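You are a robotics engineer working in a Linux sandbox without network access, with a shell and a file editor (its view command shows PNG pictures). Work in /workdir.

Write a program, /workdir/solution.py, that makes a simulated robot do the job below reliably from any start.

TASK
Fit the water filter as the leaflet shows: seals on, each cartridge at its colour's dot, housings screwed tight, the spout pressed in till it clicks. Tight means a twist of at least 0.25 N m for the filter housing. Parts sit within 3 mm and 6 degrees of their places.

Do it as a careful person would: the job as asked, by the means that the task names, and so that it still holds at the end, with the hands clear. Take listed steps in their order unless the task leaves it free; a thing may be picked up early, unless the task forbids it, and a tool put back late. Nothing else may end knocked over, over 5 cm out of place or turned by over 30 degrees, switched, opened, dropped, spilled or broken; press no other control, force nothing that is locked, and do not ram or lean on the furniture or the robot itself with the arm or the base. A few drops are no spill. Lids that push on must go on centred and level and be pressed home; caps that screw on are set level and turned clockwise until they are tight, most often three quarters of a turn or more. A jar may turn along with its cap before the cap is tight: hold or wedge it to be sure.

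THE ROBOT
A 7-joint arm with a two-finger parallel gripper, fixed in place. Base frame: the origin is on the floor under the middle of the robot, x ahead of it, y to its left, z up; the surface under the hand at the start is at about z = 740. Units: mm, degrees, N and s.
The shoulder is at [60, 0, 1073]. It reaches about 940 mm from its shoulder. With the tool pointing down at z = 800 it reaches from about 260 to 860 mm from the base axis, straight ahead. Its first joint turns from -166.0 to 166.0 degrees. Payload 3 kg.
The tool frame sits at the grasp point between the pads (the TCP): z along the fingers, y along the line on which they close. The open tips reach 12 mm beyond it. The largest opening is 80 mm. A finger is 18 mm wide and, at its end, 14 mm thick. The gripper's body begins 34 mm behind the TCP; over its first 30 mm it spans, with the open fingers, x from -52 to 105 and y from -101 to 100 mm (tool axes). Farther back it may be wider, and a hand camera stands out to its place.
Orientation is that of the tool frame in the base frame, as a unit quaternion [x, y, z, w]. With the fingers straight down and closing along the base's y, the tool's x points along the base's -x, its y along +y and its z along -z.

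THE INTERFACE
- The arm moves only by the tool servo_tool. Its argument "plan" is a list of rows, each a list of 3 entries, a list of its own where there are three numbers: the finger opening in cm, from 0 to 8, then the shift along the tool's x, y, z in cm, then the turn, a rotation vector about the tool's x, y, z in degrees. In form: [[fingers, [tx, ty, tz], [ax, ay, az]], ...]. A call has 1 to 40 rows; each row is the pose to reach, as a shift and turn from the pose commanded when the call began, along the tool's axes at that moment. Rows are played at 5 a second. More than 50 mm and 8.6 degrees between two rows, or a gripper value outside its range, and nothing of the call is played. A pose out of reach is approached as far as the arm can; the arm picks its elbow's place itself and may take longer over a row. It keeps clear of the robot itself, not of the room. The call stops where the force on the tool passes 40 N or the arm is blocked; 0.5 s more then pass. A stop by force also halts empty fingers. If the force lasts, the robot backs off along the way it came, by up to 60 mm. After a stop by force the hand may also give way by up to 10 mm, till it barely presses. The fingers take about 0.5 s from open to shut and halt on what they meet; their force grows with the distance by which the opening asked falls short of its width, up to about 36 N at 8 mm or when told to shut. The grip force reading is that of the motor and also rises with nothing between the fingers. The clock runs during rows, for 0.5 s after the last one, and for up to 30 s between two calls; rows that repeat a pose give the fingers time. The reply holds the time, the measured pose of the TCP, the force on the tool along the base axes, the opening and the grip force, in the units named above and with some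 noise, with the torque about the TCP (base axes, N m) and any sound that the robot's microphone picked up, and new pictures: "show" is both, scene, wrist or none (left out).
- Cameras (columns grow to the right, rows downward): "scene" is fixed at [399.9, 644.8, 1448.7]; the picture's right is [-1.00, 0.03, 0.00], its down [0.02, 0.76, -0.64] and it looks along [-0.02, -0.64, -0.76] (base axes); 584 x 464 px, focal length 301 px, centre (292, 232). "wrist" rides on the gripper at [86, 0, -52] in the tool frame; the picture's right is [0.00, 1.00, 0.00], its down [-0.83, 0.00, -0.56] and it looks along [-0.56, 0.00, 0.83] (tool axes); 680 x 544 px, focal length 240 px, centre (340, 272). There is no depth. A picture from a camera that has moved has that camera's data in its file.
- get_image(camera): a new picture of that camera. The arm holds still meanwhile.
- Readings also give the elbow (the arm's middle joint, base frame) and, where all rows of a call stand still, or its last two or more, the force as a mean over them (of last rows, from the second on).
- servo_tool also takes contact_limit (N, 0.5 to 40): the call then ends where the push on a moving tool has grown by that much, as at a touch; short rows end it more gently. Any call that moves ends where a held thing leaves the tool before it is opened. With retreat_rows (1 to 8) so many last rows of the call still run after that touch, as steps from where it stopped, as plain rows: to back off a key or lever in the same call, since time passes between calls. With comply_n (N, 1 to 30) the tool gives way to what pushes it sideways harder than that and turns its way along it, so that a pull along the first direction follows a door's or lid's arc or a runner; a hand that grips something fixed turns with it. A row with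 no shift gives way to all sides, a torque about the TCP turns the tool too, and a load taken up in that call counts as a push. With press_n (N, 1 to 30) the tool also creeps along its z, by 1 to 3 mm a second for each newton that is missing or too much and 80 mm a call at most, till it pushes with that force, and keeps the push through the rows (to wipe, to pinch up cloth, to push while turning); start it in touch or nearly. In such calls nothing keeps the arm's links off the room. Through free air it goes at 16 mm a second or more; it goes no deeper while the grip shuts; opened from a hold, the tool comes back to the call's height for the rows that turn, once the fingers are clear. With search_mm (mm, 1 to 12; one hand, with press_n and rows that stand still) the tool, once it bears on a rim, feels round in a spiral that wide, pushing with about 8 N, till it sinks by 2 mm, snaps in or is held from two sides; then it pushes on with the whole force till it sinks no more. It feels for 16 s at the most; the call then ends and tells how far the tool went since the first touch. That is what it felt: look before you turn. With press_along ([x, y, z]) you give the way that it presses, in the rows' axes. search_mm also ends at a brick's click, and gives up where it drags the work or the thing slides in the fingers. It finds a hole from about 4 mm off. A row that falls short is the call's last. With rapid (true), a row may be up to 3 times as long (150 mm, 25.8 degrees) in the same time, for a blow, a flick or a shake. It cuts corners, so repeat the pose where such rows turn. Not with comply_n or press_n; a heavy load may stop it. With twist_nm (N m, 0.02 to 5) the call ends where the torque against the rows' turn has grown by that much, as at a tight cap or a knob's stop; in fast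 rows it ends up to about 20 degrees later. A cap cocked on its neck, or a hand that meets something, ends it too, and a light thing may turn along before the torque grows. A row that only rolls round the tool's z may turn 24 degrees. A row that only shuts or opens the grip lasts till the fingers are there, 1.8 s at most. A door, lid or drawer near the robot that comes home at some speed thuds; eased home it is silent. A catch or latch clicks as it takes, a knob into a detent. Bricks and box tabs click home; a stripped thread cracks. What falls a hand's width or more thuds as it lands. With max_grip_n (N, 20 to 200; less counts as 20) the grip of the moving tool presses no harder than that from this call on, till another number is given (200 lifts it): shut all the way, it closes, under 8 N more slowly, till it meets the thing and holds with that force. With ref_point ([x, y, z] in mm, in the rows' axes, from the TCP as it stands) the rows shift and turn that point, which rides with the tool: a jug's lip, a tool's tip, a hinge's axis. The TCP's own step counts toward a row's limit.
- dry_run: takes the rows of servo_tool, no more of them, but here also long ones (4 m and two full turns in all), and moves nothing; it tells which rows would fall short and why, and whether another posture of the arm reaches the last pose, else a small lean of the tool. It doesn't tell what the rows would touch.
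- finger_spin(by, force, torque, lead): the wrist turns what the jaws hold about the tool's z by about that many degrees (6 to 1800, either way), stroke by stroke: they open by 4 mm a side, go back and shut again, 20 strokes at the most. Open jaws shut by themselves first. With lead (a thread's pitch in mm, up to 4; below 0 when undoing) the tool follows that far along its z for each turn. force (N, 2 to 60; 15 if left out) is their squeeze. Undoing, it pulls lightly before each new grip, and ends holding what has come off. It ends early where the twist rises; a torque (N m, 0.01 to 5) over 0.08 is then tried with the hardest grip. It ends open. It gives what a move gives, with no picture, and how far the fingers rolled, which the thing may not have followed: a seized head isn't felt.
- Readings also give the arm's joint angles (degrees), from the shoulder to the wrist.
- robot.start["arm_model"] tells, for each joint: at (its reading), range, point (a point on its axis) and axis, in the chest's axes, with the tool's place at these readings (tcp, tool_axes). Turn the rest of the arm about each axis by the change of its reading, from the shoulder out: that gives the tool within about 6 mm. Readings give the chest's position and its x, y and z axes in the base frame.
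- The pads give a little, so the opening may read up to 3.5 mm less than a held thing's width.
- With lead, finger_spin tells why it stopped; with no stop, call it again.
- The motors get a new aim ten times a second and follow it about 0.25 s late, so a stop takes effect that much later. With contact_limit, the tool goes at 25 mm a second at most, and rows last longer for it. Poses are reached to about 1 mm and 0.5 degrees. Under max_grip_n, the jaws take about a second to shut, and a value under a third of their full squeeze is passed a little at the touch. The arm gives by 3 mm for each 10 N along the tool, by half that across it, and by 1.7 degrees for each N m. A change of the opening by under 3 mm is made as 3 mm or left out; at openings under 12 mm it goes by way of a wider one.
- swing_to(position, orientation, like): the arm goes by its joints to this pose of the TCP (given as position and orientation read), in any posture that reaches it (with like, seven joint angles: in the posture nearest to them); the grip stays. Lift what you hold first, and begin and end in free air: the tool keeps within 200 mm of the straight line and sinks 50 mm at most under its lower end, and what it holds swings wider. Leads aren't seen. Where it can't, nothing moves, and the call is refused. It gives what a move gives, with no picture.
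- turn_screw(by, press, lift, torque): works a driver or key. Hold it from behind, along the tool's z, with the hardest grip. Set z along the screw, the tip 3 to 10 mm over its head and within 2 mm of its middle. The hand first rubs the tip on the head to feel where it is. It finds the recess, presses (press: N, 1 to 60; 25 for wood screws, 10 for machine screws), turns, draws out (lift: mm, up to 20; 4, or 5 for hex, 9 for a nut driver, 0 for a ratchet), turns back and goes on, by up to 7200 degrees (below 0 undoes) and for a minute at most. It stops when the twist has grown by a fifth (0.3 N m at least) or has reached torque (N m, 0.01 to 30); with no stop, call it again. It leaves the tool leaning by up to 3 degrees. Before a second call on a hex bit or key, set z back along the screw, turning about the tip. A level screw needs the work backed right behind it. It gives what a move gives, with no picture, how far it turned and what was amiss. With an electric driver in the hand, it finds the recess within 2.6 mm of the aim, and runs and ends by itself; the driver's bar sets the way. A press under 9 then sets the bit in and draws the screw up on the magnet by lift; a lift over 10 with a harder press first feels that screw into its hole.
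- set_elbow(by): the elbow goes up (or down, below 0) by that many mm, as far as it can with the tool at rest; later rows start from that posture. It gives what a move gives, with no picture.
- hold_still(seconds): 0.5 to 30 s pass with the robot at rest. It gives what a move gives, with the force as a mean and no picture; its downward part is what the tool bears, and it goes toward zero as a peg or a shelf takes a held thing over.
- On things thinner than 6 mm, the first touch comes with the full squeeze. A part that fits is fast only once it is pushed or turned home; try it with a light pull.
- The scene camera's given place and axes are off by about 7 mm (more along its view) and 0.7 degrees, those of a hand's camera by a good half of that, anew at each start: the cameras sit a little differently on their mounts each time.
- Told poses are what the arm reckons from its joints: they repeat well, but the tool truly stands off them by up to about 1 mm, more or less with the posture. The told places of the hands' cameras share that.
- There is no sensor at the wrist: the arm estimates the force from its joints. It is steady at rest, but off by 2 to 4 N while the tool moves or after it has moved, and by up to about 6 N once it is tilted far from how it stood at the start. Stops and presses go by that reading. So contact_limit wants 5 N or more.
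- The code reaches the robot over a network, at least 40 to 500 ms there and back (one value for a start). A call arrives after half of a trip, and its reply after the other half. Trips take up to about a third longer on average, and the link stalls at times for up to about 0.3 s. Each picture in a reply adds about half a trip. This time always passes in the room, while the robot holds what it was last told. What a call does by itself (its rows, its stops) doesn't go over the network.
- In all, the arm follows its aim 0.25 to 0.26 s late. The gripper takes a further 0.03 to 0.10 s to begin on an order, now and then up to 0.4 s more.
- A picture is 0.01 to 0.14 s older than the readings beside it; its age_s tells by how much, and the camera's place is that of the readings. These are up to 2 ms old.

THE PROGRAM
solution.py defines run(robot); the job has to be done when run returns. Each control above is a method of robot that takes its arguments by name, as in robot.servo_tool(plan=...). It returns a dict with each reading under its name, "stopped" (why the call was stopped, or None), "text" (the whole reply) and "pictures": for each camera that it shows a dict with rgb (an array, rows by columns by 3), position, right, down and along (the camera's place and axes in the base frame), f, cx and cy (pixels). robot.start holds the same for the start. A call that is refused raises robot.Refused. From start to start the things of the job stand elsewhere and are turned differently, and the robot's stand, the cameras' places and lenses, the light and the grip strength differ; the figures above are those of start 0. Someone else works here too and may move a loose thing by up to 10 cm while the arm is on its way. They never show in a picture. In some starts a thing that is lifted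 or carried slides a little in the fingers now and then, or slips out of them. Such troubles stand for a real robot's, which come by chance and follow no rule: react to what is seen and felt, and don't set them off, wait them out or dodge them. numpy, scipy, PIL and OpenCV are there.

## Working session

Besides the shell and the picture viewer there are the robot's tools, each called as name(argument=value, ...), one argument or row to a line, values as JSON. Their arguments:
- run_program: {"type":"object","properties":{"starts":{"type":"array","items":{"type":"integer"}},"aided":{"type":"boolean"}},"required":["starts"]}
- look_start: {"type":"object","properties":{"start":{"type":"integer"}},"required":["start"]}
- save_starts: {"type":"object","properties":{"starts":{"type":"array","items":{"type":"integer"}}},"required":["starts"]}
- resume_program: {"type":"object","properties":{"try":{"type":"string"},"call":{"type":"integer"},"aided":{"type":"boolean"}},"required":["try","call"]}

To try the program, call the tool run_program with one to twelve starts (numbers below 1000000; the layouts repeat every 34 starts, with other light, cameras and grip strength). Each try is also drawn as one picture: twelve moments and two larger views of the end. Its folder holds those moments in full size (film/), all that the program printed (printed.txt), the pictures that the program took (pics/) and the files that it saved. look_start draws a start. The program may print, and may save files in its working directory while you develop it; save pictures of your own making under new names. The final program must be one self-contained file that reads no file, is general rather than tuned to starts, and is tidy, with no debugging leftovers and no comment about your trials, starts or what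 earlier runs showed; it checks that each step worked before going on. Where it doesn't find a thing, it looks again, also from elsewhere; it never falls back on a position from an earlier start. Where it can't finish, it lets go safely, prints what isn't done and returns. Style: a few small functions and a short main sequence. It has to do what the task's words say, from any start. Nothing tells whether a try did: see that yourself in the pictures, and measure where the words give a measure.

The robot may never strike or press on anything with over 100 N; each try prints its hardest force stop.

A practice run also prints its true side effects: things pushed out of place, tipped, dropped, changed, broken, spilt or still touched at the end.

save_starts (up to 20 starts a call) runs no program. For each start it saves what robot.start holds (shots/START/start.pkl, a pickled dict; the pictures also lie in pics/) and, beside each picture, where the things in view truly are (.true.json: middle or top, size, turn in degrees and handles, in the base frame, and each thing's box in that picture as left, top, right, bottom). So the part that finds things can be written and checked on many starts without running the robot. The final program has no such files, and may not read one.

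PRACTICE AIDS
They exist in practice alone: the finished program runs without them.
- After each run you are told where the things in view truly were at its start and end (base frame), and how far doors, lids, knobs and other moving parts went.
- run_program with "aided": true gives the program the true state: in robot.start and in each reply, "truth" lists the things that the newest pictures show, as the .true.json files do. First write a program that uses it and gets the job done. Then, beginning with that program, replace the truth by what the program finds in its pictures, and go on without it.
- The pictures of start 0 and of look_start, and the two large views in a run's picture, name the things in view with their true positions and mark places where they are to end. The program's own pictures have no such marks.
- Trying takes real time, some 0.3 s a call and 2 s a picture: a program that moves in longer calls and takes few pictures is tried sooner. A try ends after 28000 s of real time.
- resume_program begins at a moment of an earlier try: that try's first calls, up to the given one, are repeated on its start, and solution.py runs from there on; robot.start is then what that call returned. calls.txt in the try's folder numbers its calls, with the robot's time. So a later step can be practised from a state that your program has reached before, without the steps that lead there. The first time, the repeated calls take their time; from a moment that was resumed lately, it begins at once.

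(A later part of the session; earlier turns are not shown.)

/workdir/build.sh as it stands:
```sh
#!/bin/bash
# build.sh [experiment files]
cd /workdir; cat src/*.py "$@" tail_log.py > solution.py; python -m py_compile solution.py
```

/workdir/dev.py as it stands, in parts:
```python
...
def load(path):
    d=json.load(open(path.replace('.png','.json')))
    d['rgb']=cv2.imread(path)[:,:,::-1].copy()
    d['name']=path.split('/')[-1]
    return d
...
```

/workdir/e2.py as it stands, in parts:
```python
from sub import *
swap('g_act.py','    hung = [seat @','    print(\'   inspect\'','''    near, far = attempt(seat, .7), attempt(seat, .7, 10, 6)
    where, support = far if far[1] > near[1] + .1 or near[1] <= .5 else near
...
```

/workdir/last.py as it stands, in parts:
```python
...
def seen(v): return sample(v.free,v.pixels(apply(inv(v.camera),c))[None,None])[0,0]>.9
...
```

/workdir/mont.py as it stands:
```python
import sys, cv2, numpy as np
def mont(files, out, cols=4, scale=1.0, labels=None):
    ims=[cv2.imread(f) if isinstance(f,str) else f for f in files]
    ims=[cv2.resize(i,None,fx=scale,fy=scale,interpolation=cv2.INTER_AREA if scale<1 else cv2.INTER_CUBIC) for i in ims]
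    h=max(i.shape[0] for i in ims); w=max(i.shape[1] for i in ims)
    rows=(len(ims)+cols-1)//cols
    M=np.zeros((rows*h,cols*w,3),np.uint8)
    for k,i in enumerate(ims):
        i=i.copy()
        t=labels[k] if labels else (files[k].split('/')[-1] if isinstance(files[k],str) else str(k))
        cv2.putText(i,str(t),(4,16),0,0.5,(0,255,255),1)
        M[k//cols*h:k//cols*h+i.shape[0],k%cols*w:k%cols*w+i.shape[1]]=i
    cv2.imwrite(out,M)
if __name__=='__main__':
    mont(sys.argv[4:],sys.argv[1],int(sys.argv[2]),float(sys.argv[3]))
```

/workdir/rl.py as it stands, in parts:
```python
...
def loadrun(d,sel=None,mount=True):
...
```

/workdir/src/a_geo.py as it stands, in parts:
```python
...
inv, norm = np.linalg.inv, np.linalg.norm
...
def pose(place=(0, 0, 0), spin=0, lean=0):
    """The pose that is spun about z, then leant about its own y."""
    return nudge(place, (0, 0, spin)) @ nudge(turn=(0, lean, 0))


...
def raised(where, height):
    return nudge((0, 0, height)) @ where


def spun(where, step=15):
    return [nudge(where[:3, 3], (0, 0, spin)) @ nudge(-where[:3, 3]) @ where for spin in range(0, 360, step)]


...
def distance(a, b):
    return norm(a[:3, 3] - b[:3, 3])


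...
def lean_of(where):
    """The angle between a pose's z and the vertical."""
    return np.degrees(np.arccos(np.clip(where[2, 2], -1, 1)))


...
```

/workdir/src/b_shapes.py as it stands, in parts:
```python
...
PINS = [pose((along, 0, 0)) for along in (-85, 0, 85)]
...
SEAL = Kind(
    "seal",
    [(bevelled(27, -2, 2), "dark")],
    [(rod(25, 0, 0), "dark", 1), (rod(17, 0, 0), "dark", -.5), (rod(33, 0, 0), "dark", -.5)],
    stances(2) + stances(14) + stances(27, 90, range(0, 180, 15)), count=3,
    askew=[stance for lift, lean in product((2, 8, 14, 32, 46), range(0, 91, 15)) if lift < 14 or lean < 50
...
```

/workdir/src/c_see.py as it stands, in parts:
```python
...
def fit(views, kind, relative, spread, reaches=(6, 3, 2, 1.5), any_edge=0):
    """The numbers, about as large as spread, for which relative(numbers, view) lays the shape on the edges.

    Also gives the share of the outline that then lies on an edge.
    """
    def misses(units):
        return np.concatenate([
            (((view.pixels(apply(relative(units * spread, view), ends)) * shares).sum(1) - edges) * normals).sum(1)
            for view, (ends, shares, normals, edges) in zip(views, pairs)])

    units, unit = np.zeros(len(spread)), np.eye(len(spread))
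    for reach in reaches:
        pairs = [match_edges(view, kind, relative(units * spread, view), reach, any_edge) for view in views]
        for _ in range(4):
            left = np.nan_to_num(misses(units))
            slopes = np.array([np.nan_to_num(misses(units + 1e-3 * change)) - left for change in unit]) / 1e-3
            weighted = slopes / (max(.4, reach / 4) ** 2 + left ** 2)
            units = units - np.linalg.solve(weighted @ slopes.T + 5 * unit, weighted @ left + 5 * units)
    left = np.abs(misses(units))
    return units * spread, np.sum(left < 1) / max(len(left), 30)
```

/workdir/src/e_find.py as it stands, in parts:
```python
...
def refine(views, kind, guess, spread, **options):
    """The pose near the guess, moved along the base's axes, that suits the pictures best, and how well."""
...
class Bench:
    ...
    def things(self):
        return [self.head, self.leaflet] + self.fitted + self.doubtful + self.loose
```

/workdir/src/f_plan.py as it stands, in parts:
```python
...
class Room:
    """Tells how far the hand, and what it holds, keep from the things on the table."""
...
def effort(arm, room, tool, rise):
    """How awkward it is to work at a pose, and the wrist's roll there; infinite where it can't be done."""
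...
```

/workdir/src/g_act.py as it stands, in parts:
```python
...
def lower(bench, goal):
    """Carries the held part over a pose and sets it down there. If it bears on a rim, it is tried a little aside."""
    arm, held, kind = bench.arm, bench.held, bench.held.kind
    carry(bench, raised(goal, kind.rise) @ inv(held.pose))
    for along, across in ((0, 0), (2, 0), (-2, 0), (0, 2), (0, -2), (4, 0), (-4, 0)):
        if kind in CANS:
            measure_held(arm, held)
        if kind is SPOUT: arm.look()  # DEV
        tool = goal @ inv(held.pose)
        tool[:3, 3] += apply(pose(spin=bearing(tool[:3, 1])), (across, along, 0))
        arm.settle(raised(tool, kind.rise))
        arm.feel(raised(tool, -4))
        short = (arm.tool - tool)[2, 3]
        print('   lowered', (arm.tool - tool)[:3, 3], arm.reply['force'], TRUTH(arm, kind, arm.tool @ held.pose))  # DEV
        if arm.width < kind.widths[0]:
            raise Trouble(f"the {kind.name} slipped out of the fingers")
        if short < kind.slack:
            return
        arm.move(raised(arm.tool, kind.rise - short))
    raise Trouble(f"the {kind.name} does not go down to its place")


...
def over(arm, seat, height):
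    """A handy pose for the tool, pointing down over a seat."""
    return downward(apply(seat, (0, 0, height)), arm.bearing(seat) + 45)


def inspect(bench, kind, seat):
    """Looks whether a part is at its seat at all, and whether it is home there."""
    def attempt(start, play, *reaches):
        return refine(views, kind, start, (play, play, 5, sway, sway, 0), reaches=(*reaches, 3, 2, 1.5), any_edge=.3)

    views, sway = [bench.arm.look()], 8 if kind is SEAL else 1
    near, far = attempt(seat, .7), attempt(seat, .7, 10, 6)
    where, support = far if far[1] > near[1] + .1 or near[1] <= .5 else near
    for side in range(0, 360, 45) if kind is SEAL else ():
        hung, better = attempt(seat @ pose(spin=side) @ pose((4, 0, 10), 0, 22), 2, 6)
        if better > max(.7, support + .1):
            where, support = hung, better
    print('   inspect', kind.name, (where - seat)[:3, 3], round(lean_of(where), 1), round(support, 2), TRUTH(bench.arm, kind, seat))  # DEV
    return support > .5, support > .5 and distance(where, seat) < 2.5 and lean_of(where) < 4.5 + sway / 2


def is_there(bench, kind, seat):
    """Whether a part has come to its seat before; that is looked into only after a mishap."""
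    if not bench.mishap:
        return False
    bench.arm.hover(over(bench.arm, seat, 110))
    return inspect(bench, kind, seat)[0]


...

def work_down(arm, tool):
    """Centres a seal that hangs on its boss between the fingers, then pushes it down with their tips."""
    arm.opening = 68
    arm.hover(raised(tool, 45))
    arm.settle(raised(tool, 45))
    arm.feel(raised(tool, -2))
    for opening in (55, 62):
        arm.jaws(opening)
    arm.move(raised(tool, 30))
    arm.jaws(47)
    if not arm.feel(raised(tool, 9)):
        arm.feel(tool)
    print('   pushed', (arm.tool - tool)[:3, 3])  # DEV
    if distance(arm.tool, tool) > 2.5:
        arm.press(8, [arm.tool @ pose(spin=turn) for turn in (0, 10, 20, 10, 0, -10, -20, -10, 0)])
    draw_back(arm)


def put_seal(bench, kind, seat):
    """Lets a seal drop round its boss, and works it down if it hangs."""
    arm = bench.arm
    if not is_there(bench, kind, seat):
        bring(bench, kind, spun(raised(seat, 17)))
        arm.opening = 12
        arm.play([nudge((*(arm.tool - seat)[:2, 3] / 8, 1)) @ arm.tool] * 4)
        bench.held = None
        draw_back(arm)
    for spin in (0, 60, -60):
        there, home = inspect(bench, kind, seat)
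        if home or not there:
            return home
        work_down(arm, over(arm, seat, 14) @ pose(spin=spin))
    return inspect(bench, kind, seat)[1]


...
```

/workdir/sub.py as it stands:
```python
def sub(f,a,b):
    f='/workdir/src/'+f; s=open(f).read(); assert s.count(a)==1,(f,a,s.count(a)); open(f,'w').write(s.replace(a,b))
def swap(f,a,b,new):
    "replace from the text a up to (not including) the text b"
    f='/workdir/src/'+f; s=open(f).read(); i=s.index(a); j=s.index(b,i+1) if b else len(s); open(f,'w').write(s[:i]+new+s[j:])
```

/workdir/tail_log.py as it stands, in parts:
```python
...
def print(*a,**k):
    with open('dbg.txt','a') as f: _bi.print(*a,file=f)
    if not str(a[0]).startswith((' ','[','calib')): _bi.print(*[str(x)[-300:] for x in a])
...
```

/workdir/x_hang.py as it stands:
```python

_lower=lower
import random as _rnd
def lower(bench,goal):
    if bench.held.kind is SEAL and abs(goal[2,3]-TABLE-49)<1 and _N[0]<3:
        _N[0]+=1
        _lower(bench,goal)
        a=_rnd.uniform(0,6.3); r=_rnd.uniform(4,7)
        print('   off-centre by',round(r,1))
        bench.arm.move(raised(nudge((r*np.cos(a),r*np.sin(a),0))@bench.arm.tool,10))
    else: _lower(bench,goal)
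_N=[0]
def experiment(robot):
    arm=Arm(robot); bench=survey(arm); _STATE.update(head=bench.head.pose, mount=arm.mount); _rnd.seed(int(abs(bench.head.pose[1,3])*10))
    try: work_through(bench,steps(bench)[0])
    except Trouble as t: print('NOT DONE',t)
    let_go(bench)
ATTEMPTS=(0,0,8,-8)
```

run_program(
  starts=[138,139,140,141,142,143,144,145,146,147,148,149],
  aided=true,
)

```text
start 138: the program ran to its end; ended at 730 s after 322 calls; force stops 0; side effects: none; picture: runs/033_start138/film.png
truly, at the start (base frame, mm): black seal middle [833.0, -225.0, 754.0], turned -132.0 degrees; white cartridge middle [845.0, -34.0, 775.0], turned 66.0 degrees; black seal middle [779.0, -285.0, 754.0], turned -132.0 degrees; black cartridge middle [911.0, -83.0, 775.0], turned 88.0 degrees; black seal middle [726.0, -344.0, 754.0], turned -132.0 degrees; orange cartridge middle [680.0, -45.0, 775.0], turned 5.0 degrees; filter housing middle [447.0, -280.0, 767.0], turned 57.0 degrees; filter housing middle [419.0, -447.0, 790.0], turned -145.0 degrees; filter housing middle [526.0, -542.0, 767.0], turned 67.0 degrees; spout middle [608.0, -432.0, 818.0], turned -60.0 degrees
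truly, at the end (base frame, mm): black seal middle [752.0, -150.0, 772.0], turned -136.0 degrees; white cartridge middle [752.0, -150.0, 821.0], turned 60.0 degrees; black seal middle [692.0, -210.0, 772.0], turned -118.0 degrees; black cartridge middle [692.0, -211.0, 821.0], turned 134.0 degrees; black seal middle [631.0, -271.0, 772.0], turned -118.0 degrees; orange cartridge middle [632.0, -270.0, 821.0], turned -26.0 degrees; filter housing middle [752.0, -151.0, 825.0], turned -69.0 degrees; filter housing middle [692.0, -211.0, 825.0], turned -119.0 degrees; filter housing middle [631.0, -271.0, 825.0], turned -98.0 degrees; spout middle [562.0, -301.0, 841.0], turned -134.0 degrees; spout stand middle [634.0, -417.0, 754.0], turned -150.0 degrees; seal rest middle [783.0, -283.0, 746.0], turned -132.0 degrees; leaflet middle [872.0, -435.0, 873.0], turned -136.0 degrees

start 139: the program ran to its end; ended at 914 s after 389 calls; force stops 0; side effects: none; picture: runs/033_start139/film.png
truly, at the start (base frame, mm): black seal middle [749.0, 404.0, 754.0], turned -90.0 degrees; white cartridge middle [566.0, 543.0, 775.0], turned -131.0 degrees; black seal middle [749.0, 324.0, 754.0], turned -90.0 degrees; black cartridge middle [724.0, 496.0, 775.0], turned 178.0 degrees; black seal middle [749.0, 244.0, 754.0], turned -90.0 degrees; orange cartridge middle [504.0, 444.0, 775.0], turned 180.0 degrees; filter housing middle [487.0, 85.0, 767.0], turned -4.0 degrees; filter housing middle [563.0, -41.0, 767.0], turned -168.0 degrees; filter housing middle [690.0, 16.0, 767.0], turned 84.0 degrees; spout middle [750.0, 95.0, 818.0], turned -4.0 degrees
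truly, at the end (base frame, mm): black seal middle [639.0, 376.0, 772.0], turned -90.0 degrees; white cartridge middle [638.0, 376.0, 821.0], turned -147.0 degrees; black seal middle [638.0, 291.0, 772.0], turned -90.0 degrees; black cartridge middle [638.0, 290.0, 821.0], turned 176.0 degrees; orange cartridge middle [638.0, 205.0, 821.0], turned 152.0 degrees; filter housing middle [638.0, 375.0, 825.0], turned -24.0 degrees; filter housing middle [638.0, 290.0, 825.0], turned -55.0 degrees; filter housing middle [638.0, 205.0, 825.0], turned -54.0 degrees; spout middle [610.0, 135.0, 841.0], turned -90.0 degrees; spout stand middle [752.0, 124.0, 754.0], turned -94.0 degrees; leaflet middle [917.0, 225.0, 873.0], turned -89.0 degrees; seal rest middle [751.0, 321.0, 746.0], turned -90.0 degrees

start 140: the program ran to its end; ended at 858 s after 392 calls; force stops 0; side effects: none; picture: runs/033_start140/film.png
truly, at the start (base frame, mm): black seal middle [513.0, -541.0, 754.0], turned -128.0 degrees; white cartridge middle [622.0, -276.0, 775.0], turned 60.0 degrees; black seal middle [464.0, -604.0, 754.0], turned -128.0 degrees; black cartridge middle [583.0, -447.0, 775.0], turned 50.0 degrees; black seal middle [415.0, -668.0, 754.0], turned -128.0 degrees; orange cartridge middle [389.0, -280.0, 775.0], turned 104.0 degrees; filter housing middle [116.0, -595.0, 767.0], turned -50.0 degrees; filter housing middle [118.0, -768.0, 767.0], turned -34.0 degrees; filter housing middle [205.0, -745.0, 790.0], turned -135.0 degrees; spout middle [307.0, -766.0, 818.0], turned -57.0 degrees
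truly, at the end (base frame, mm): black seal middle [434.0, -468.0, 772.0], turned -135.0 degrees; white cartridge middle [433.0, -469.0, 821.0], turned 36.0 degrees; black seal middle [373.0, -528.0, 772.0], turned -119.0 degrees; black cartridge middle [373.0, -529.0, 821.0], turned 36.0 degrees; black seal middle [312.0, -589.0, 772.0], turned -134.0 degrees; orange cartridge middle [313.0, -589.0, 821.0], turned 74.0 degrees; filter housing middle [433.0, -469.0, 825.0], turned -136.0 degrees; filter housing middle [313.0, -589.0, 825.0], turned -150.0 degrees; filter housing middle [373.0, -529.0, 825.0], turned -122.0 degrees; spout middle [244.0, -618.0, 841.0], turned -136.0 degrees; spout stand middle [331.0, -750.0, 754.0], turned -147.0 degrees; seal rest middle [464.0, -604.0, 746.0], turned -128.0 degrees; leaflet middle [551.0, -758.0, 873.0], turned -137.0 degrees
A try failed: stopped in row 16: the held thing left the tool; the commanded pose is now the measured one

start 141: the program ran to its end; ended at 1005 s after 477 calls; force stops 0; side effects: none; picture: runs/033_start141/film.png
truly, at the start (base frame, mm): black seal middle [822.0, 184.0, 754.0], turned -90.0 degrees; white cartridge middle [705.0, 335.0, 775.0], turned -96.0 degrees; black seal middle [822.0, 104.0, 754.0], turned -90.0 degrees; black cartridge middle [577.0, 238.0, 775.0], turned -109.0 degrees; black seal middle [822.0, 24.0, 754.0], turned -90.0 degrees; orange cartridge middle [518.0, 158.0, 775.0], turned 160.0 degrees; filter housing middle [553.0, -242.0, 767.0], turned 40.0 degrees; filter housing middle [769.0, -383.0, 767.0], turned -15.0 degrees; filter housing middle [768.0, -263.0, 767.0], turned 48.0 degrees; spout middle [802.0, -145.0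, 818.0], turned 7.0 degrees
truly, at the end (base frame, mm): black seal middle [688.0, 124.0, 772.0], turned -90.0 degrees; white cartridge middle [688.0, 125.0, 821.0], turned -105.0 degrees; black seal middle [688.0, 40.0, 772.0], turned -90.0 degrees; black cartridge middle [688.0, 40.0, 821.0], turned -130.0 degrees; orange cartridge middle [689.0, -45.0, 821.0], turned -122.0 degrees; filter housing middle [688.0, 125.0, 825.0], turned -52.0 degrees; filter housing middle [688.0, 40.0, 825.0], turned -67.0 degrees; filter housing middle [688.0, -45.0, 825.0], turned -77.0 degrees; spout middle [660.0, -115.0, 841.0], turned -91.0 degrees; spout stand middle [798.0, -116.0, 754.0], turned -83.0 degrees; leaflet middle [976.0, -31.0, 873.0], turned -92.0 degrees; seal rest middle [822.0, 104.0, 746.0], turned -90.0 degrees
A try failed: stopped in row 7: the held thing left the tool; the commanded pose is now the measured one

start 142: the program ran to its end; ended at 822 s after 367 calls; force stops 2, the hardest at 40 N; side effects: none; picture: runs/033_start142/film.png
truly, at the start (base frame, mm): black seal middle [757.0, 302.0, 754.0], turned -102.0 degrees; white cartridge middle [584.0, 498.0, 775.0], turned -155.0 degrees; black seal middle [740.0, 223.0, 754.0], turned -102.0 degrees; black cartridge middle [650.0, 447.0, 775.0], turned 179.0 degrees; black seal middle [724.0, 145.0, 754.0], turned -102.0 degrees; orange cartridge middle [575.0, 337.0, 775.0], turned 25.0 degrees; filter housing middle [557.0, -144.0, 767.0], turned -14.0 degrees; filter housing middle [676.0, -221.0, 767.0], turned 76.0 degrees; filter housing middle [688.0, -94.0, 790.0], turned -92.0 degrees; spout middle [752.0, -34.0, 818.0], turned 11.0 degrees
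truly, at the end (base frame, mm): black seal middle [638.0, 274.0, 772.0], turned -90.0 degrees; white cartridge middle [639.0, 275.0, 821.0], turned -173.0 degrees; black seal middle [638.0, 190.0, 772.0], turned -119.0 degrees; black cartridge middle [638.0, 190.0, 821.0], turned 165.0 degrees; orange cartridge middle [638.0, 105.0, 821.0], turned 12.0 degrees; filter housing middle [638.0, 105.0, 825.0], turned -68.0 degrees; filter housing middle [638.0, 190.0, 825.0], turned -67.0 degrees; filter housing middle [638.0, 275.0, 825.0], turned -67.0 degrees; spout middle [610.0, 35.0, 841.0], turned -89.0 degrees; spout stand middle [746.0, -5.0, 754.0], turned -79.0 degrees; seal rest middle [739.0, 218.0, 746.0], turned -102.0 degrees; leaflet middle [917.0, 176.0, 873.0], turned -92.0 degrees

start 143: the program ran to its end; ended at 1202 s after 568 calls; force stops 0; side effects: none; picture: runs/033_start143/film.png
truly, at the start (base frame, mm): black seal middle [767.0, 297.0, 754.0], turned -92.0 degrees; white cartridge middle [534.0, 445.0, 775.0], turned 46.0 degrees; black seal middle [764.0, 217.0, 754.0], turned -92.0 degrees; black cartridge middle [723.0, 416.0, 775.0], turned 145.0 degrees; black seal middle [761.0, 137.0, 754.0], turned -92.0 degrees; orange cartridge middle [526.0, 284.0, 775.0], turned -122.0 degrees; filter housing middle [485.0, -67.0, 767.0], turned 179.0 degrees; filter housing middle [614.0, -190.0, 767.0], turned 172.0 degrees; filter housing middle [826.0, -165.0, 767.0], turned -17.0 degrees; spout middle [714.0, -3.0, 818.0], turned -22.0 degrees; seal rest middle [764.0, 217.0, 746.0], turned -92.0 degrees; spout stand middle [725.0, 25.0, 754.0], turned -112.0 degrees
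truly, at the end (base frame, mm): black seal middle [639.0, 274.0, 772.0], turned -90.0 degrees; white cartridge middle [639.0, 275.0, 821.0], turned 27.0 degrees; black seal middle [638.0, 189.0, 772.0], turned -91.0 degrees; black cartridge middle [638.0, 190.0, 821.0], turned 106.0 degrees; orange cartridge middle [638.0, 105.0, 821.0], turned -120.0 degrees; filter housing middle [638.0, 105.0, 825.0], turned -62.0 degrees; filter housing middle [638.0, 275.0, 825.0], turned -25.0 degrees; filter housing middle [638.0, 190.0, 825.0], turned -40.0 degrees; spout middle [610.0, 35.0, 841.0], turned -90.0 degrees; spout stand middle [724.0, 24.0, 754.0], turned -112.0 degrees; leaflet middle [919.0, 126.0, 873.0], turned -93.0 degrees; seal rest middle [764.0, 217.0, 746.0], turned -92.0 degrees
A try failed: stopped in row 1: the held thing left the tool; the commanded pose is now the measured one
A try failed: the spout does not go down to its place

start 144: the program ran to its end; ended at 845 s after 353 calls; force stops 0; side effects: none; picture: runs/033_start144/film.png
truly, at the start (base frame, mm): black seal middle [748.0, 299.0, 754.0], turned -97.0 degrees; white cartridge middle [542.0, 508.0, 775.0], turned 145.0 degrees; black seal middle [739.0, 220.0, 754.0], turned -97.0 degrees; black cartridge middle [620.0, 422.0, 775.0], turned -149.0 degrees; black seal middle [730.0, 140.0, 754.0], turned -97.0 degrees; orange cartridge middle [456.0, 389.0, 775.0], turned 96.0 degrees; filter housing middle [568.0, -56.0, 767.0], turned -149.0 degrees; filter housing middle [575.0, -205.0, 767.0], turned -78.0 degrees; filter housing middle [764.0, -182.0, 767.0], turned 93.0 degrees; spout middle [751.0, -15.0, 818.0], turned 12.0 degrees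; seal rest middle [739.0, 220.0, 746.0], turned -97.0 degrees
truly, at the end (base frame, mm): black seal middle [637.0, 276.0, 772.0], turned -90.0 degrees; white cartridge middle [638.0, 276.0, 821.0], turned 127.0 degrees; black cartridge middle [638.0, 190.0, 821.0], turned -165.0 degrees; orange cartridge middle [638.0, 106.0, 821.0], turned 58.0 degrees; filter housing middle [638.0, 275.0, 825.0], turned 9.0 degrees; filter housing middle [638.0, 105.0, 825.0], turned -65.0 degrees; filter housing middle [638.0, 190.0, 825.0], turned -54.0 degrees; spout middle [610.0, 35.0, 841.0], turned -90.0 degrees; spout stand middle [744.0, 14.0, 754.0], turned -77.0 degrees; seal rest middle [739.0, 219.0, 746.0], turned -97.0 degrees; leaflet middle [928.0, 161.0, 873.0], turned -91.0 degrees

start 145: the program ran to its end; ended at 1142 s after 483 calls; force stops 2, the hardest at 40 N; side effects: none; picture: runs/033_start145/film.png
truly, at the start (base frame, mm): black seal middle [738.0, 476.0, 754.0], turned -96.0 degrees; white cartridge middle [436.0, 483.0, 775.0], turned -35.0 degrees; black seal middle [730.0, 396.0, 754.0], turned -96.0 degrees; black cartridge middle [659.0, 505.0, 775.0], turned 21.0 degrees; black seal middle [721.0, 316.0, 754.0], turned -96.0 degrees; orange cartridge middle [519.0, 362.0, 775.0], turned -170.0 degrees; filter housing middle [555.0, 68.0, 767.0], turned -171.0 degrees; filter housing middle [524.0, -74.0, 767.0], turned 154.0 degrees; filter housing middle [723.0, -26.0, 790.0], turned -70.0 degrees; spout middle [757.0, 97.0, 818.0], turned 11.0 degrees
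truly, at the end (base frame, mm): black seal middle [638.0, 375.0, 772.0], turned -78.0 degrees; white cartridge middle [638.0, 376.0, 821.0], turned -49.0 degrees; black cartridge middle [638.0, 290.0, 821.0], turned 7.0 degrees; orange cartridge middle [638.0, 205.0, 821.0], turned 169.0 degrees; filter housing middle [638.0, 375.0, 825.0], turned -40.0 degrees; filter housing middle [638.0, 205.0, 825.0], turned -50.0 degrees; filter housing middle [638.0, 290.0, 825.0], turned -51.0 degrees; spout middle [610.0, 135.0, 841.0], turned -90.0 degrees; spout stand middle [751.0, 126.0, 754.0], turned -79.0 degrees; leaflet middle [925.0, 255.0, 873.0], turned -87.0 degrees; seal rest middle [729.0, 405.0, 746.0], turned -96.0 degrees
A try failed: the seal is not home

start 146: the program ran to its end; ended at 893 s after 343 calls; force stops 0; side effects: none; picture: runs/033_start146/film.png
truly, at the start (base frame, mm): black seal middle [730.0, 307.0, 754.0], turned -80.0 degrees; white cartridge middle [637.0, 493.0, 775.0], turned -125.0 degrees; black seal middle [745.0, 228.0, 754.0], turned -80.0 degrees; black cartridge middle [702.0, 401.0, 775.0], turned 42.0 degrees; black seal middle [759.0, 150.0, 754.0], turned -80.0 degrees; orange cartridge middle [512.0, 414.0, 775.0], turned -48.0 degrees; filter housing middle [515.0, -66.0, 767.0], turned -24.0 degrees; filter housing middle [563.0, -202.0, 767.0], turned -156.0 degrees; filter housing middle [743.0, -127.0, 767.0], turned -39.0 degrees; spout middle [732.0, 10.0, 818.0], turned 6.0 degrees
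truly, at the end (base frame, mm): black seal middle [638.0, 275.0, 772.0], turned -73.0 degrees; white cartridge middle [639.0, 275.0, 821.0], turned -144.0 degrees; black seal middle [637.0, 190.0, 772.0], turned -91.0 degrees; black cartridge middle [638.0, 190.0, 821.0], turned 39.0 degrees; black seal middle [638.0, 104.0, 772.0], turned -68.0 degrees; orange cartridge middle [638.0, 105.0, 821.0], turned -79.0 degrees; filter housing middle [638.0, 105.0, 825.0], turned -75.0 degrees; filter housing middle [638.0, 190.0, 825.0], turned -42.0 degrees; filter housing middle [638.0, 275.0, 825.0], turned -44.0 degrees; spout middle [610.0, 35.0, 841.0], turned -91.0 degrees; spout stand middle [730.0, 40.0, 754.0], turned -85.0 degrees; seal rest middle [746.0, 230.0, 746.0], turned -80.0 degrees; leaflet middle [922.0, 185.0, 873.0], turned -91.0 degrees

start 147: the program ran to its end; ended at 899 s after 387 calls; force stops 0; side effects: none; picture: runs/033_start147/film.png
truly, at the start (base frame, mm): black seal middle [846.0, -197.0, 754.0], turned -128.0 degrees; white cartridge middle [833.0, 28.0, 775.0], turned 25.0 degrees; black seal middle [797.0, -260.0, 754.0], turned -128.0 degrees; black cartridge middle [848.0, -98.0, 775.0], turned -129.0 degrees; black seal middle [747.0, -323.0, 754.0], turned -128.0 degrees; orange cartridge middle [671.0, 19.0, 775.0], turned 52.0 degrees; filter housing middle [509.0, -252.0, 767.0], turned -121.0 degrees; filter housing middle [394.0, -408.0, 767.0], turned -84.0 degrees; filter housing middle [562.0, -477.0, 790.0], turned -118.0 degrees; spout middle [642.0, -419.0, 818.0], turned -47.0 degrees; spout stand middle [663.0, -398.0, 754.0], turned -137.0 degrees
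truly, at the end (base frame, mm): black seal middle [753.0, -151.0, 772.0], turned -135.0 degrees; white cartridge middle [752.0, -150.0, 821.0], turned 10.0 degrees; black cartridge middle [691.0, -211.0, 821.0], turned -148.0 degrees; orange cartridge middle [632.0, -271.0, 821.0], turned 31.0 degrees; filter housing middle [752.0, -151.0, 825.0], turned 2.0 degrees; filter housing middle [692.0, -211.0, 825.0], turned -93.0 degrees; filter housing middle [631.0, -271.0, 825.0], turned -88.0 degrees; spout middle [562.0, -300.0, 841.0], turned -135.0 degrees; spout stand middle [663.0, -398.0, 754.0], turned -137.0 degrees; leaflet middle [819.0, -480.0, 873.0], turned -138.0 degrees; seal rest middle [797.0, -260.0, 746.0], turned -128.0 degrees
A try failed: the housing is not where it was

start 148: the program ran to its end; ended at 884 s after 360 calls; force stops 1, the hardest at 40 N; side effects: none; picture: runs/033_start148/film.png
truly, at the start (base frame, mm): black seal middle [760.0, 366.0, 754.0], turned -90.0 degrees; white cartridge middle [541.0, 451.0, 775.0], turned -14.0 degrees; black seal middle [760.0, 286.0, 754.0], turned -90.0 degrees; black cartridge middle [660.0, 387.0, 775.0], turned -112.0 degrees; black seal middle [761.0, 206.0, 754.0], turned -90.0 degrees; orange cartridge middle [468.0, 280.0, 775.0], turned -77.0 degrees; filter housing middle [461.0, 110.0, 767.0], turned -15.0 degrees; filter housing middle [584.0, -211.0, 767.0], turned 171.0 degrees; filter housing middle [707.0, -93.0, 767.0], turned 90.0 degrees; spout middle [723.0, 9.0, 818.0], turned -13.0 degrees
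truly, at the end (base frame, mm): black seal middle [638.0, 276.0, 772.0], turned -90.0 degrees; white cartridge middle [638.0, 275.0, 821.0], turned -25.0 degrees; black seal middle [638.0, 190.0, 772.0], turned -90.0 degrees; black cartridge middle [638.0, 191.0, 821.0], turned -117.0 degrees; orange cartridge middle [638.0, 105.0, 821.0], turned -111.0 degrees; filter housing middle [638.0, 275.0, 825.0], turned -46.0 degrees; filter housing middle [638.0, 190.0, 825.0], turned -56.0 degrees; filter housing middle [638.0, 105.0, 825.0], turned -69.0 degrees; spout middle [610.0, 35.0, 841.0], turned -90.0 degrees; spout stand middle [729.0, 38.0, 754.0], turned -103.0 degrees; leaflet middle [918.0, 37.0, 873.0], turned -87.0 degrees; seal rest middle [760.0, 288.0, 746.0], turned -90.0 degrees

start 149: the program ran to its end; ended at 777 s after 307 calls; force stops 0; side effects: none; picture: runs/033_start149/film.png
truly, at the start (base frame, mm): black seal middle [769.0, 453.0, 754.0], turned -109.0 degrees; white cartridge middle [649.0, 675.0, 775.0], turned 20.0 degrees; black seal middle [742.0, 378.0, 754.0], turned -109.0 degrees; black cartridge middle [705.0, 594.0, 775.0], turned 120.0 degrees; black seal middle [715.0, 303.0, 754.0], turned -109.0 degrees; orange cartridge middle [530.0, 583.0, 775.0], turned -159.0 degrees; filter housing middle [453.0, 81.0, 767.0], turned 73.0 degrees; filter housing middle [618.0, -139.0, 767.0], turned -135.0 degrees; filter housing middle [717.0, -5.0, 767.0], turned -128.0 degrees; spout middle [749.0, 112.0, 818.0], turned 2.0 degrees
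truly, at the end (base frame, mm): black seal middle [637.0, 375.0, 772.0], turned -109.0 degrees; white cartridge middle [638.0, 375.0, 821.0], turned -90.0 degrees; black seal middle [638.0, 290.0, 772.0], turned -120.0 degrees; black cartridge middle [638.0, 290.0, 821.0], turned -158.0 degrees; orange cartridge middle [638.0, 205.0, 821.0], turned 170.0 degrees; filter housing middle [638.0, 375.0, 825.0], turned -31.0 degrees; filter housing middle [638.0, 205.0, 825.0], turned -47.0 degrees; filter housing middle [638.0, 290.0, 825.0], turned -45.0 degrees; spout middle [610.0, 135.0, 841.0], turned -90.0 degrees; spout stand middle [748.0, 142.0, 754.0], turned -88.0 degrees; leaflet middle [929.0, 265.0, 873.0], turned -89.0 degrees; seal rest middle [742.0, 378.0, 746.0], turned -109.0 degrees
```

```bash
cd /workdir && grep -v "^   loose\|choose" runs/033_start143/dbg.txt | cut -c1-150 | tail -42; echo ====; grep -v "^   loose\|choose\|spout in" runs/033_start145/dbg.txt | cut -c1-140 | sed -n '2,42p'; grep -h -B3 "passed its" runs/033_start142/dbg.txt runs/033_start148/dbg.txt | cut -c1-120
```

```text
   #434 servo_tool [637.6 105.1 869.1] 52.4 stopped in row 13: the force on the tool changed by as much as was asked; the commanded po 
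   lowered [ 0.5  -0.06 -0.5 ] [-0.3, -0.4, -0.5] T[ 0.2 -0.2  0.5] tilt 0/0
   #436 finger_spin [637.5 105.1 861.9] 67.0 the twist at the wrist rose to the torque asked for 
   inspect housing [-0.15  0.2   0.09] 0.4 0.86 T[ 0.7 -0.2  0. ] tilt 0/0
[438] spout
   spout in spout stand 0.74 0.01 T[ 1.4 -1.   0.4] tilt 1/1 yaw 0.2
   take spout [723.82  25.41 747.  ] moved [0.23 0.01 0.  ] T[ 1.4 -1.   0.4] tilt 1/1 yaw 0.2
   carry at 935
   #453 servo_tool [625.5  35.4 917.9] 8.5 stopped in row 2: the force on the tool changed by as much as was asked; the commanded pos 
   lowered [ 0.    0.23 18.8 ] [-0.9, -1.6, -0.9] T[ 0.6 -2.7  0.9] tilt 2/0 yaw 0.2
   #458 servo_tool [623.6  35.3 917.8] 8.5 stopped in row 2: the force on the tool changed by as much as was asked; the commanded pos 
   lowered [ 0.1   0.13 18.7 ] [-0.1, 2.3, 1.2] T[-0.7 -2.   1.1] tilt 2/0 yaw 0.7
   #464 servo_tool [627.1  35.  917.7] 8.5 stopped in row 2: the force on the tool changed by as much as was asked; the commanded pos 
   lowered [-0.4  -0.17 18.6 ] [-2.1, 0.7, -0.1] T[-0.1 -1.7  1.1] tilt 2/0 yaw 0.7
   #470 servo_tool [626.   37.2 917.5] 8.5 stopped in row 2: the force on the tool changed by as much as was asked; the commanded pos 
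   lowered [ 0.51  0.03 18.4 ] [0.5, -0.9, 0.6] T[-1.  -1.9  1.3] tilt 2/0 yaw 0.7
   #474 servo_tool [625.6  33.3 917.8] 8.5 stopped in row 2: the force on the tool changed by as much as was asked; the commanded pos 
   lowered [ 0.1   0.13 18.7 ] [0.5, -0.8, 0.6] T[-0.6 -2.2  1. ] tilt 2/0 yaw 0.1
   #478 servo_tool [622.1  36.3 917.4] 8.7 stopped in row 2: the force on the tool changed by as much as was asked; the commanded pos 
   lowered [ 0.6   1.13 18.3 ] [0.7, -0.3, 0.3] T[-1.1 -2.1  1.4] tilt 2/0 yaw 0.7
   #484 servo_tool [629.3  35.2 917.5] 8.7 stopped in row 2: the force on the tool changed by as much as was asked; the commanded pos 
   lowered [-0.2   0.02 18.4 ] [-2.5, 0.5, -1.3] T[-1.3 -1.7  1.3] tilt 3/0 yaw 0.5
A try failed: the spout does not go down to its place
   carry at 1055
   #494 servo_tool [718.5  11.5 895.1] 8.7 stopped in row 2: the force on the tool changed by as much as was asked; the commanded pos 
   lowered [ 0.29 -0.2  19.3 ] [-3.2, 0.2, 0.4] T[ 0.4 -2.1  1.1] tilt 1/2 yaw 0.2
   #500 servo_tool [717.7  10.1 895.1] 8.7 stopped in row 2: the force on the tool changed by as much as was asked; the commanded pos 
   lowered [ 0.25  0.26 19.3 ] [-2.8, -0.7, 0.2] T[-0.1 -1.5  1.1] tilt 0/1 yaw 0.2
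   #504 servo_tool [719.1  13.4 875.3] 8.7 stopped in row 10: the force on the tool changed by as much as was asked; the commanded po 
   lowered [ 0.13 -0.15 -0.5 ] [-2.6, -1.4, 1.3] T[-0.4 -1.8  0.9] tilt 0/1 yaw -0.8
   spout in spout stand 0.75 0.0 T[ 1.6 -1.1  0.4] tilt 1/1 yaw 0.8
   spout in filter head 0.27 0.95 T[ 65.1 -65.2 -23.3] tilt 1/0 yaw 179.9
[543] spout
   spout in spout stand 0.72 0.0 T[ 0.8 -1.   0.4] tilt 1/1 yaw -0.8
   take spout [722.9   24.59 747.  ] moved [0.02 0.14 0.  ] T[ 0.8 -1.   0.4] tilt 1/1 yaw -0.8
   carry at 935
   #560 servo_tool [625.3  35.7 899.6] 8.5 stopped in row 10: the force on the tool changed by as much as was asked; the commanded po 
   lowered [-0.04  0.53  0.39] [-2.3, -0.9, 2.4] T[ 0.8 -0.9  0.3] tilt 0/0 yaw -0.0
   press 15 [625.9  35.9 899.5] None [-5.4, -1.9, 16.2] T[1.6 0.8 0.7] tilt 0/0 yaw -0.1
   press 20 [626.4  35.9 899.4] None [-5.4, -1.5, 20.0] T[ 1.6 -0.2  0.7] tilt 1/0 yaw -0.1
   #563 servo_tool [625.   35.4 898.1] 8.5 None snap
   press 25 [625.   35.4 898.1] snap [-10.2, -1.8, 24.1] T[ 0.6 -0.2 -0.3] tilt 0/0 yaw -0.1
====
[29] seal
   support 0.87
   take seal [738.73 474.79 754.  ] moved [-0.35  0.48  0.  ] T[-0.7  1.2  0. ] tilt 0/0
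   carry at 740
   #46 servo_tool [648.1 351.3 800. ] 5.5 stopped in row 11: the force on the tool changed by as much as was asked; the commanded po 
   lowered [ 0.04 -0.09  1.35] [-0.6, -1.8, 1.4] T[0.5 0.7 0.6] tilt 0/0
   inspect seal [-0.06 -0.07  4.38] 5.2 0.43 T[-1.5  0.6  7. ] tilt 14/0
A try failed: the seal is not home
[89] seal
   inspect seal [-0.    0.18  0.24] 8.9 0.23 T[-1.4 85.6  7. ] tilt 14/0
   support 0.98
   take seal [731.78 401.19 754.  ] moved [0.76 0.49 0.  ] T[-1.8  0.8  0. ] tilt 0/0
   carry at 740
   #108 servo_tool [638.3 264.6 799.4] 5.5 stopped in row 11: the force on the tool changed by as much as was asked; the commanded po 
   lowered [ 0.67 -0.31 -0.3 ] [2.6, 0.3, 1.7] T[-1.   0.9  0.2] tilt 0/0
   inspect seal [-0.32 -0.06 -0.52] 4.0 0.76 T[-1.4  0.6  0. ] tilt 0/0
[112] seal
   inspect seal [0.18 0.21 1.91] 7.2 0.21 T[-1.3 85.6  0. ] tilt 0/0
   support 0.85
   take seal [723.18 325.7  754.  ] moved [0.67 4.51 0.  ] T[-2.2  1.3  0. ] tilt 0/0
   carry at 740
   #134 servo_tool [650.5 225.7 798.7] 5.5 stopped in row 11: the force on the tool changed by as much as was asked; the commanded po 
   lowered [ 0.26 -0.57 -1.2 ] [-0.2, -1.3, 1.9] T[-0.5  2.2  0.2] tilt 0/0
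   inspect seal [-0.19  0.04  7.32] 16.1 1.0 T[-1.3  1.6  9. ] tilt 17/0
   #150 servo_tool [639.9 204.3 797.7] 47.2 stopped in row 9: the force on the tool changed by as much as was asked; the commanded pos 
   pushed [ 0.62 -0.05 11.7 ]
   inspect seal [0.07 0.39 7.99] 15.9 0.84 T[-1.3  1.6  9. ] tilt 18/0
   #166 servo_tool [639.2 204.8 803.1] 47.0 stopped in row 7: the force on the tool changed by as much as was asked; the commanded pos 
   pushed [-0.08  0.45 17.1 ]
   inspect seal [ 0.59 -0.24  7.51] 15.7 0.85 T[-0.3  0.6  8. ] tilt 17/0
   #181 servo_tool [638.9 204.3 801.6] 47.0 stopped in row 8: the force on the tool changed by as much as was asked; the commanded pos 
   pushed [-0.38 -0.05 15.6 ]
   inspect seal [-0.81  0.38 -0.8 ] 1.3 0.73 T[-1.3  1.6  0. ] tilt 0/0
[185] seal
   inspect seal [-0.2  -0.14  6.57] 13.2 0.97 T[-1.5  0.6  7. ] tilt 14/0
   inspect seal [-0.29 -0.13  6.5 ] 13.1 0.97 T[-1.5  0.6  7. ] tilt 14/0
   #201 servo_tool [639.9 374.9 799.5] 46.6 stopped in row 9: the force on the tool changed by as much as was asked; the commanded pos 
   pushed [ 0.44  0.55 13.5 ]
   #202 servo_tool [640.7 373.4 787. ] 46.4 stopped in row 9: the force on the tool passed its limit at 40 N (the readings are from af 
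   inspect seal [ 0.03 -0.27 -0.93] 3.1 0.75 T[-1.5  0.6  0. ] tilt 0/0
[205] white cartridge
   inspect seal [0.23 0.7  8.95] 18.6 1.0 T[0.4 0.6 9. ] tilt 20/0
   #80 servo_tool [638.6 190.7 801.5] 47.0 stopped in row 8: the force on the tool changed by as much as was asked; the 
   pushed [ 0.97  0.35 15.5 ]
   #81 servo_tool [637.4 190.8 787.1] 47.0 stopped in row 9: the force on the tool passed its limit at 40 N (the reading
--
   lowered [0.1  0.55 0.08] [-0.8, -0.7, -0.8] T[ 0.2 -0.3  0.6] tilt 0/0 yaw 0.3
   press 15 [625.7  36.4 898.4] None [-3.0, -0.7, 14.8] T[0.3 0.7 0.7] tilt 1/0 yaw -0.0
   press 20 [626.6  36.4 898.2] None [-3.9, -1.3, 20.9] T[1.3 0.7 0.7] tilt 1/0 yaw -0.0
   #362 servo_tool [625.8  34.7 894.7] 9.0 stopped in row 3: the force on the tool passed its limit at 40 N (the reading
--
   take housing [707.97 -92.56 767.2 ] moved [ 0.24 -0.73  0.  ] T[-1.  -0.4 -0.2] tilt 91/91
   carry at 740
   held [-0.18 -0.22  0.53 -0.01  0.05 -0.14] 1.0 0.88 T[-0.8 -0.5  0.4] tilt 91/91
   #133 servo_tool [ 379.2 -312.1  768.6] 55.0 stopped in row 13: the force on the tool passed its limit at 40 N (the re
```

```bash
cd /workdir && cat > t84.py <<'E'
from rl import *
# hung seals: which starts find them; false supports on empty bosses
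cases=[]
for d in sorted(glob.glob('runs/03[123]_*'))+sorted(glob.glob('runs/029_*')):
    L=pickle.load(open(d+'/log.pkl','rb'))
    if 'head' not in L['state']: continue
    H=L['state']['head']; seats=[raised(H@p,32) for p in PINS]; pick={}; empt=0
    for n,e in enumerate(L['log'],1):
        if 'wrist' in e['pictures'] and e['width']>75 and e['position'][2]<900 and n>28:
            s=min(seats,key=lambda s:norm(np.array(e['position'])[:2]-s[:2,3]))
            if norm(np.array(e['position'])[:2]-s[:2,3])>50: continue
            T=[t for t in e['truth'] if norm(np.array(t['centre'])[:2]-s[:2,3])<12]
            if len(T)==1 and 'seal' in T[0]['name'] and T[0]['tilt']>6: pick[n]=(s,T[0]['tilt'])
            elif not T and empt<1 and n<250: pick[n]=(s,None); empt+=1
    L,V=loadrun(d,lambda k,n,N:n in pick)
    for v in V: v.truth=None; cases.append((d[5:],v,*pick[v.n]))
pickle.dump(cases,open('hung.pkl','wb')); print(len(cases))
E
export OMP_NUM_THREADS=1 OPENBLAS_NUM_THREADS=1; timeout 550 python t84.py; cat > t85.py <<'E'
from rl import *
cases=pickle.load(open('hung.pkl','rb')); seen=set()
for d,v,seat,tilt in cases:
    if (d,tilt) in seen: continue
    seen.add((d,tilt)); out=[]
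    for off,z,ln,re in ((4,10,22,(6,)),(0,7,14,(6,)),(2,9,18,(6,)),(2,9,18,(9,6))):
        best=max((refine([v],SEAL,seat@pose(spin=side)@pose((off,0,z),0,ln),(2,2,5,8,8,0),reaches=(*re,3,2,1.5),any_edge=.3) for side in range(0,360,45)),key=lambda f:f[1])
        out.append('%.2f/%2d'%(best[1],lean_of(best[0])))
    print(d,v.n,tilt,out)
E
timeout 500 python t85.py
```

```text
53
031_start126 46 17 ['0.99/16', '1.00/16', '0.97/16', '1.00/16']
031_start128 51 13 ['1.00/13', '1.00/13', '1.00/13', '1.00/13']
031_start129 51 19 ['1.00/18', '1.00/18', '1.00/18', '1.00/18']
031_start129 98 13 ['0.97/12', '0.97/12', '0.99/12', '0.99/12']
031_start135 126 None ['0.45/20', '0.26/18', '0.45/21', '0.44/21']
031_start135 206 24 ['1.00/23', '1.00/23', '1.00/23', '1.00/23']
031_start136 92 17 ['1.00/16', '1.00/16', '1.00/16', '1.00/16']
031_start136 100 18 ['0.58/15', '0.85/16', '0.85/16', '0.86/15']
032_start1 71 25 ['1.00/24', '1.00/24', '1.00/24', '1.00/24']
032_start4 72 17 ['0.99/15', '1.00/15', '0.99/15', '0.99/15']
032_start6 80 20 ['0.99/18', '1.00/18', '1.00/18', '1.00/18']
032_start6 118 19 ['0.91/17', '0.91/17', '0.91/17', '0.91/17']
033_start142 68 20 ['1.00/19', '1.00/18', '1.00/18', '1.00/18']
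033_start145 50 14 ['0.48/16', '0.81/12', '0.82/12', '0.82/12']
033_start145 92 None ['0.32/24', '0.31/21', '0.32/31', '0.34/31']
033_start145 138 17 ['1.00/16', '1.00/15', '1.00/15', '1.00/15']
033_start145 154 18 ['0.46/16', '0.85/15', '0.82/16', '0.85/15']
033_start147 78 18 ['0.95/17', '0.96/17', '0.95/17', '0.95/17']
033_start147 94 19 ['0.77/16', '0.80/17', '0.79/16', '0.79/15']
029_start117 49 16 ['1.00/16', '1.00/15', '1.00/15', '1.00/15']
029_start118 73 19 ['1.00/19', '1.00/18', '1.00/18', '1.00/18']
029_start118 104 17 ['1.00/16', '1.00/16', '1.00/16', '1.00/16']
029_start119 70 16 ['0.96/15', '0.96/14', '0.95/15', '0.96/15']
029_start119 130 None ['0.45/21', '0.29/24', '0.45/21', '0.45/22']
029_start120 102 None ['0.47/18', '0.40/18', '0.42/17', '0.42/22']
029_start122 89 17 ['1.00/16', '1.00/16', '1.00/16', '1.00/16']
029_start124 89 None ['0.46/22', '0.31/17', '0.36/21', '0.38/20']
029_start124 136 17 ['0.97/16', '0.97/16', '0.97/16', '0.97/16']
```

```bash
cd /workdir && cat > e3.py <<'E'
from sub import *
sub('g_act.py','pose((4, 0, 10), 0, 22), 2, 6)','pose((2, 0, 9), 0, 18), 2, 6)')
sub('g_act.py','''"""Looks whether a part is at its seat at all, and whether it is home there."""''','''"""Looks at a seat. Gives the part's pose there, or None, and whether it is home."""''')
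sub('g_act.py','''    return support > .5, support > .5 and distance(where, seat) < 2.5 and lean_of(where) < 4.5 + sway / 2
''','''    if support <= .5:
        return None, False
    return where, distance(where, seat) < 2.5 and lean_of(where) < 4.5 + sway / 2
''')
sub('g_act.py','return inspect(bench, kind, seat)[0]','return inspect(bench, kind, seat)[0] is not None')
swap('g_act.py','def work_down(','    arm.opening = 68','''def work_down(bench, seat, hung):
    """Centres a seal that hangs on its boss between the fingers, then pushes its high side down with a finger tip."""
    arm, room = bench.arm, Room(bench.things(), 68, [bench.head, *bench.fitted, *bench.doubtful])
    tool = min(spun(over(arm, seat, 14)), key=lambda way: effort(arm, room, way, 45)[0] + 200 * abs(way[:3, 0] @ hung[:3, 2]))
''')
swap('g_act.py','    for spin in (0, 60, -60):','    return inspect(bench, kind, seat)[1]','''    for _ in range(4):
        where, home = inspect(bench, kind, seat)
        if home or where is None:
            return home
        work_down(bench, seat, where)
''')
sub('g_act.py','(4, 0), (-4, 0)):','(4, 0), (-4, 0), (0, 4), (0, -4)):')
E
python e3.py; sed -i 's/r=_rnd.uniform(4,7)/r=_rnd.uniform(5.5,8)/' x_hang.py; ./build.sh x_hang.py; diff <(sed 's/ [0-9]*s$//' plan13.txt) <(sed 's/ [0-9]*s$//' plan14.txt) | cut -c1-160
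```

```text
32c32
< 31 |sea 53 |sea 2 |sea 3 |hou 75 |hou 36 |hou 91 |hou 55 |whi 0 |bla 64 |ora 0 |hou 0 |hou 0 |hou 0 |spo 7
---
> 31 |sea 53 |sea 2 |sea 3 |hou 75 |hou 36 |hou 91 |hou 55 |whi 0 |bla 68 |ora 0 |hou 0 |hou 0 |hou 0 |spo 7
```

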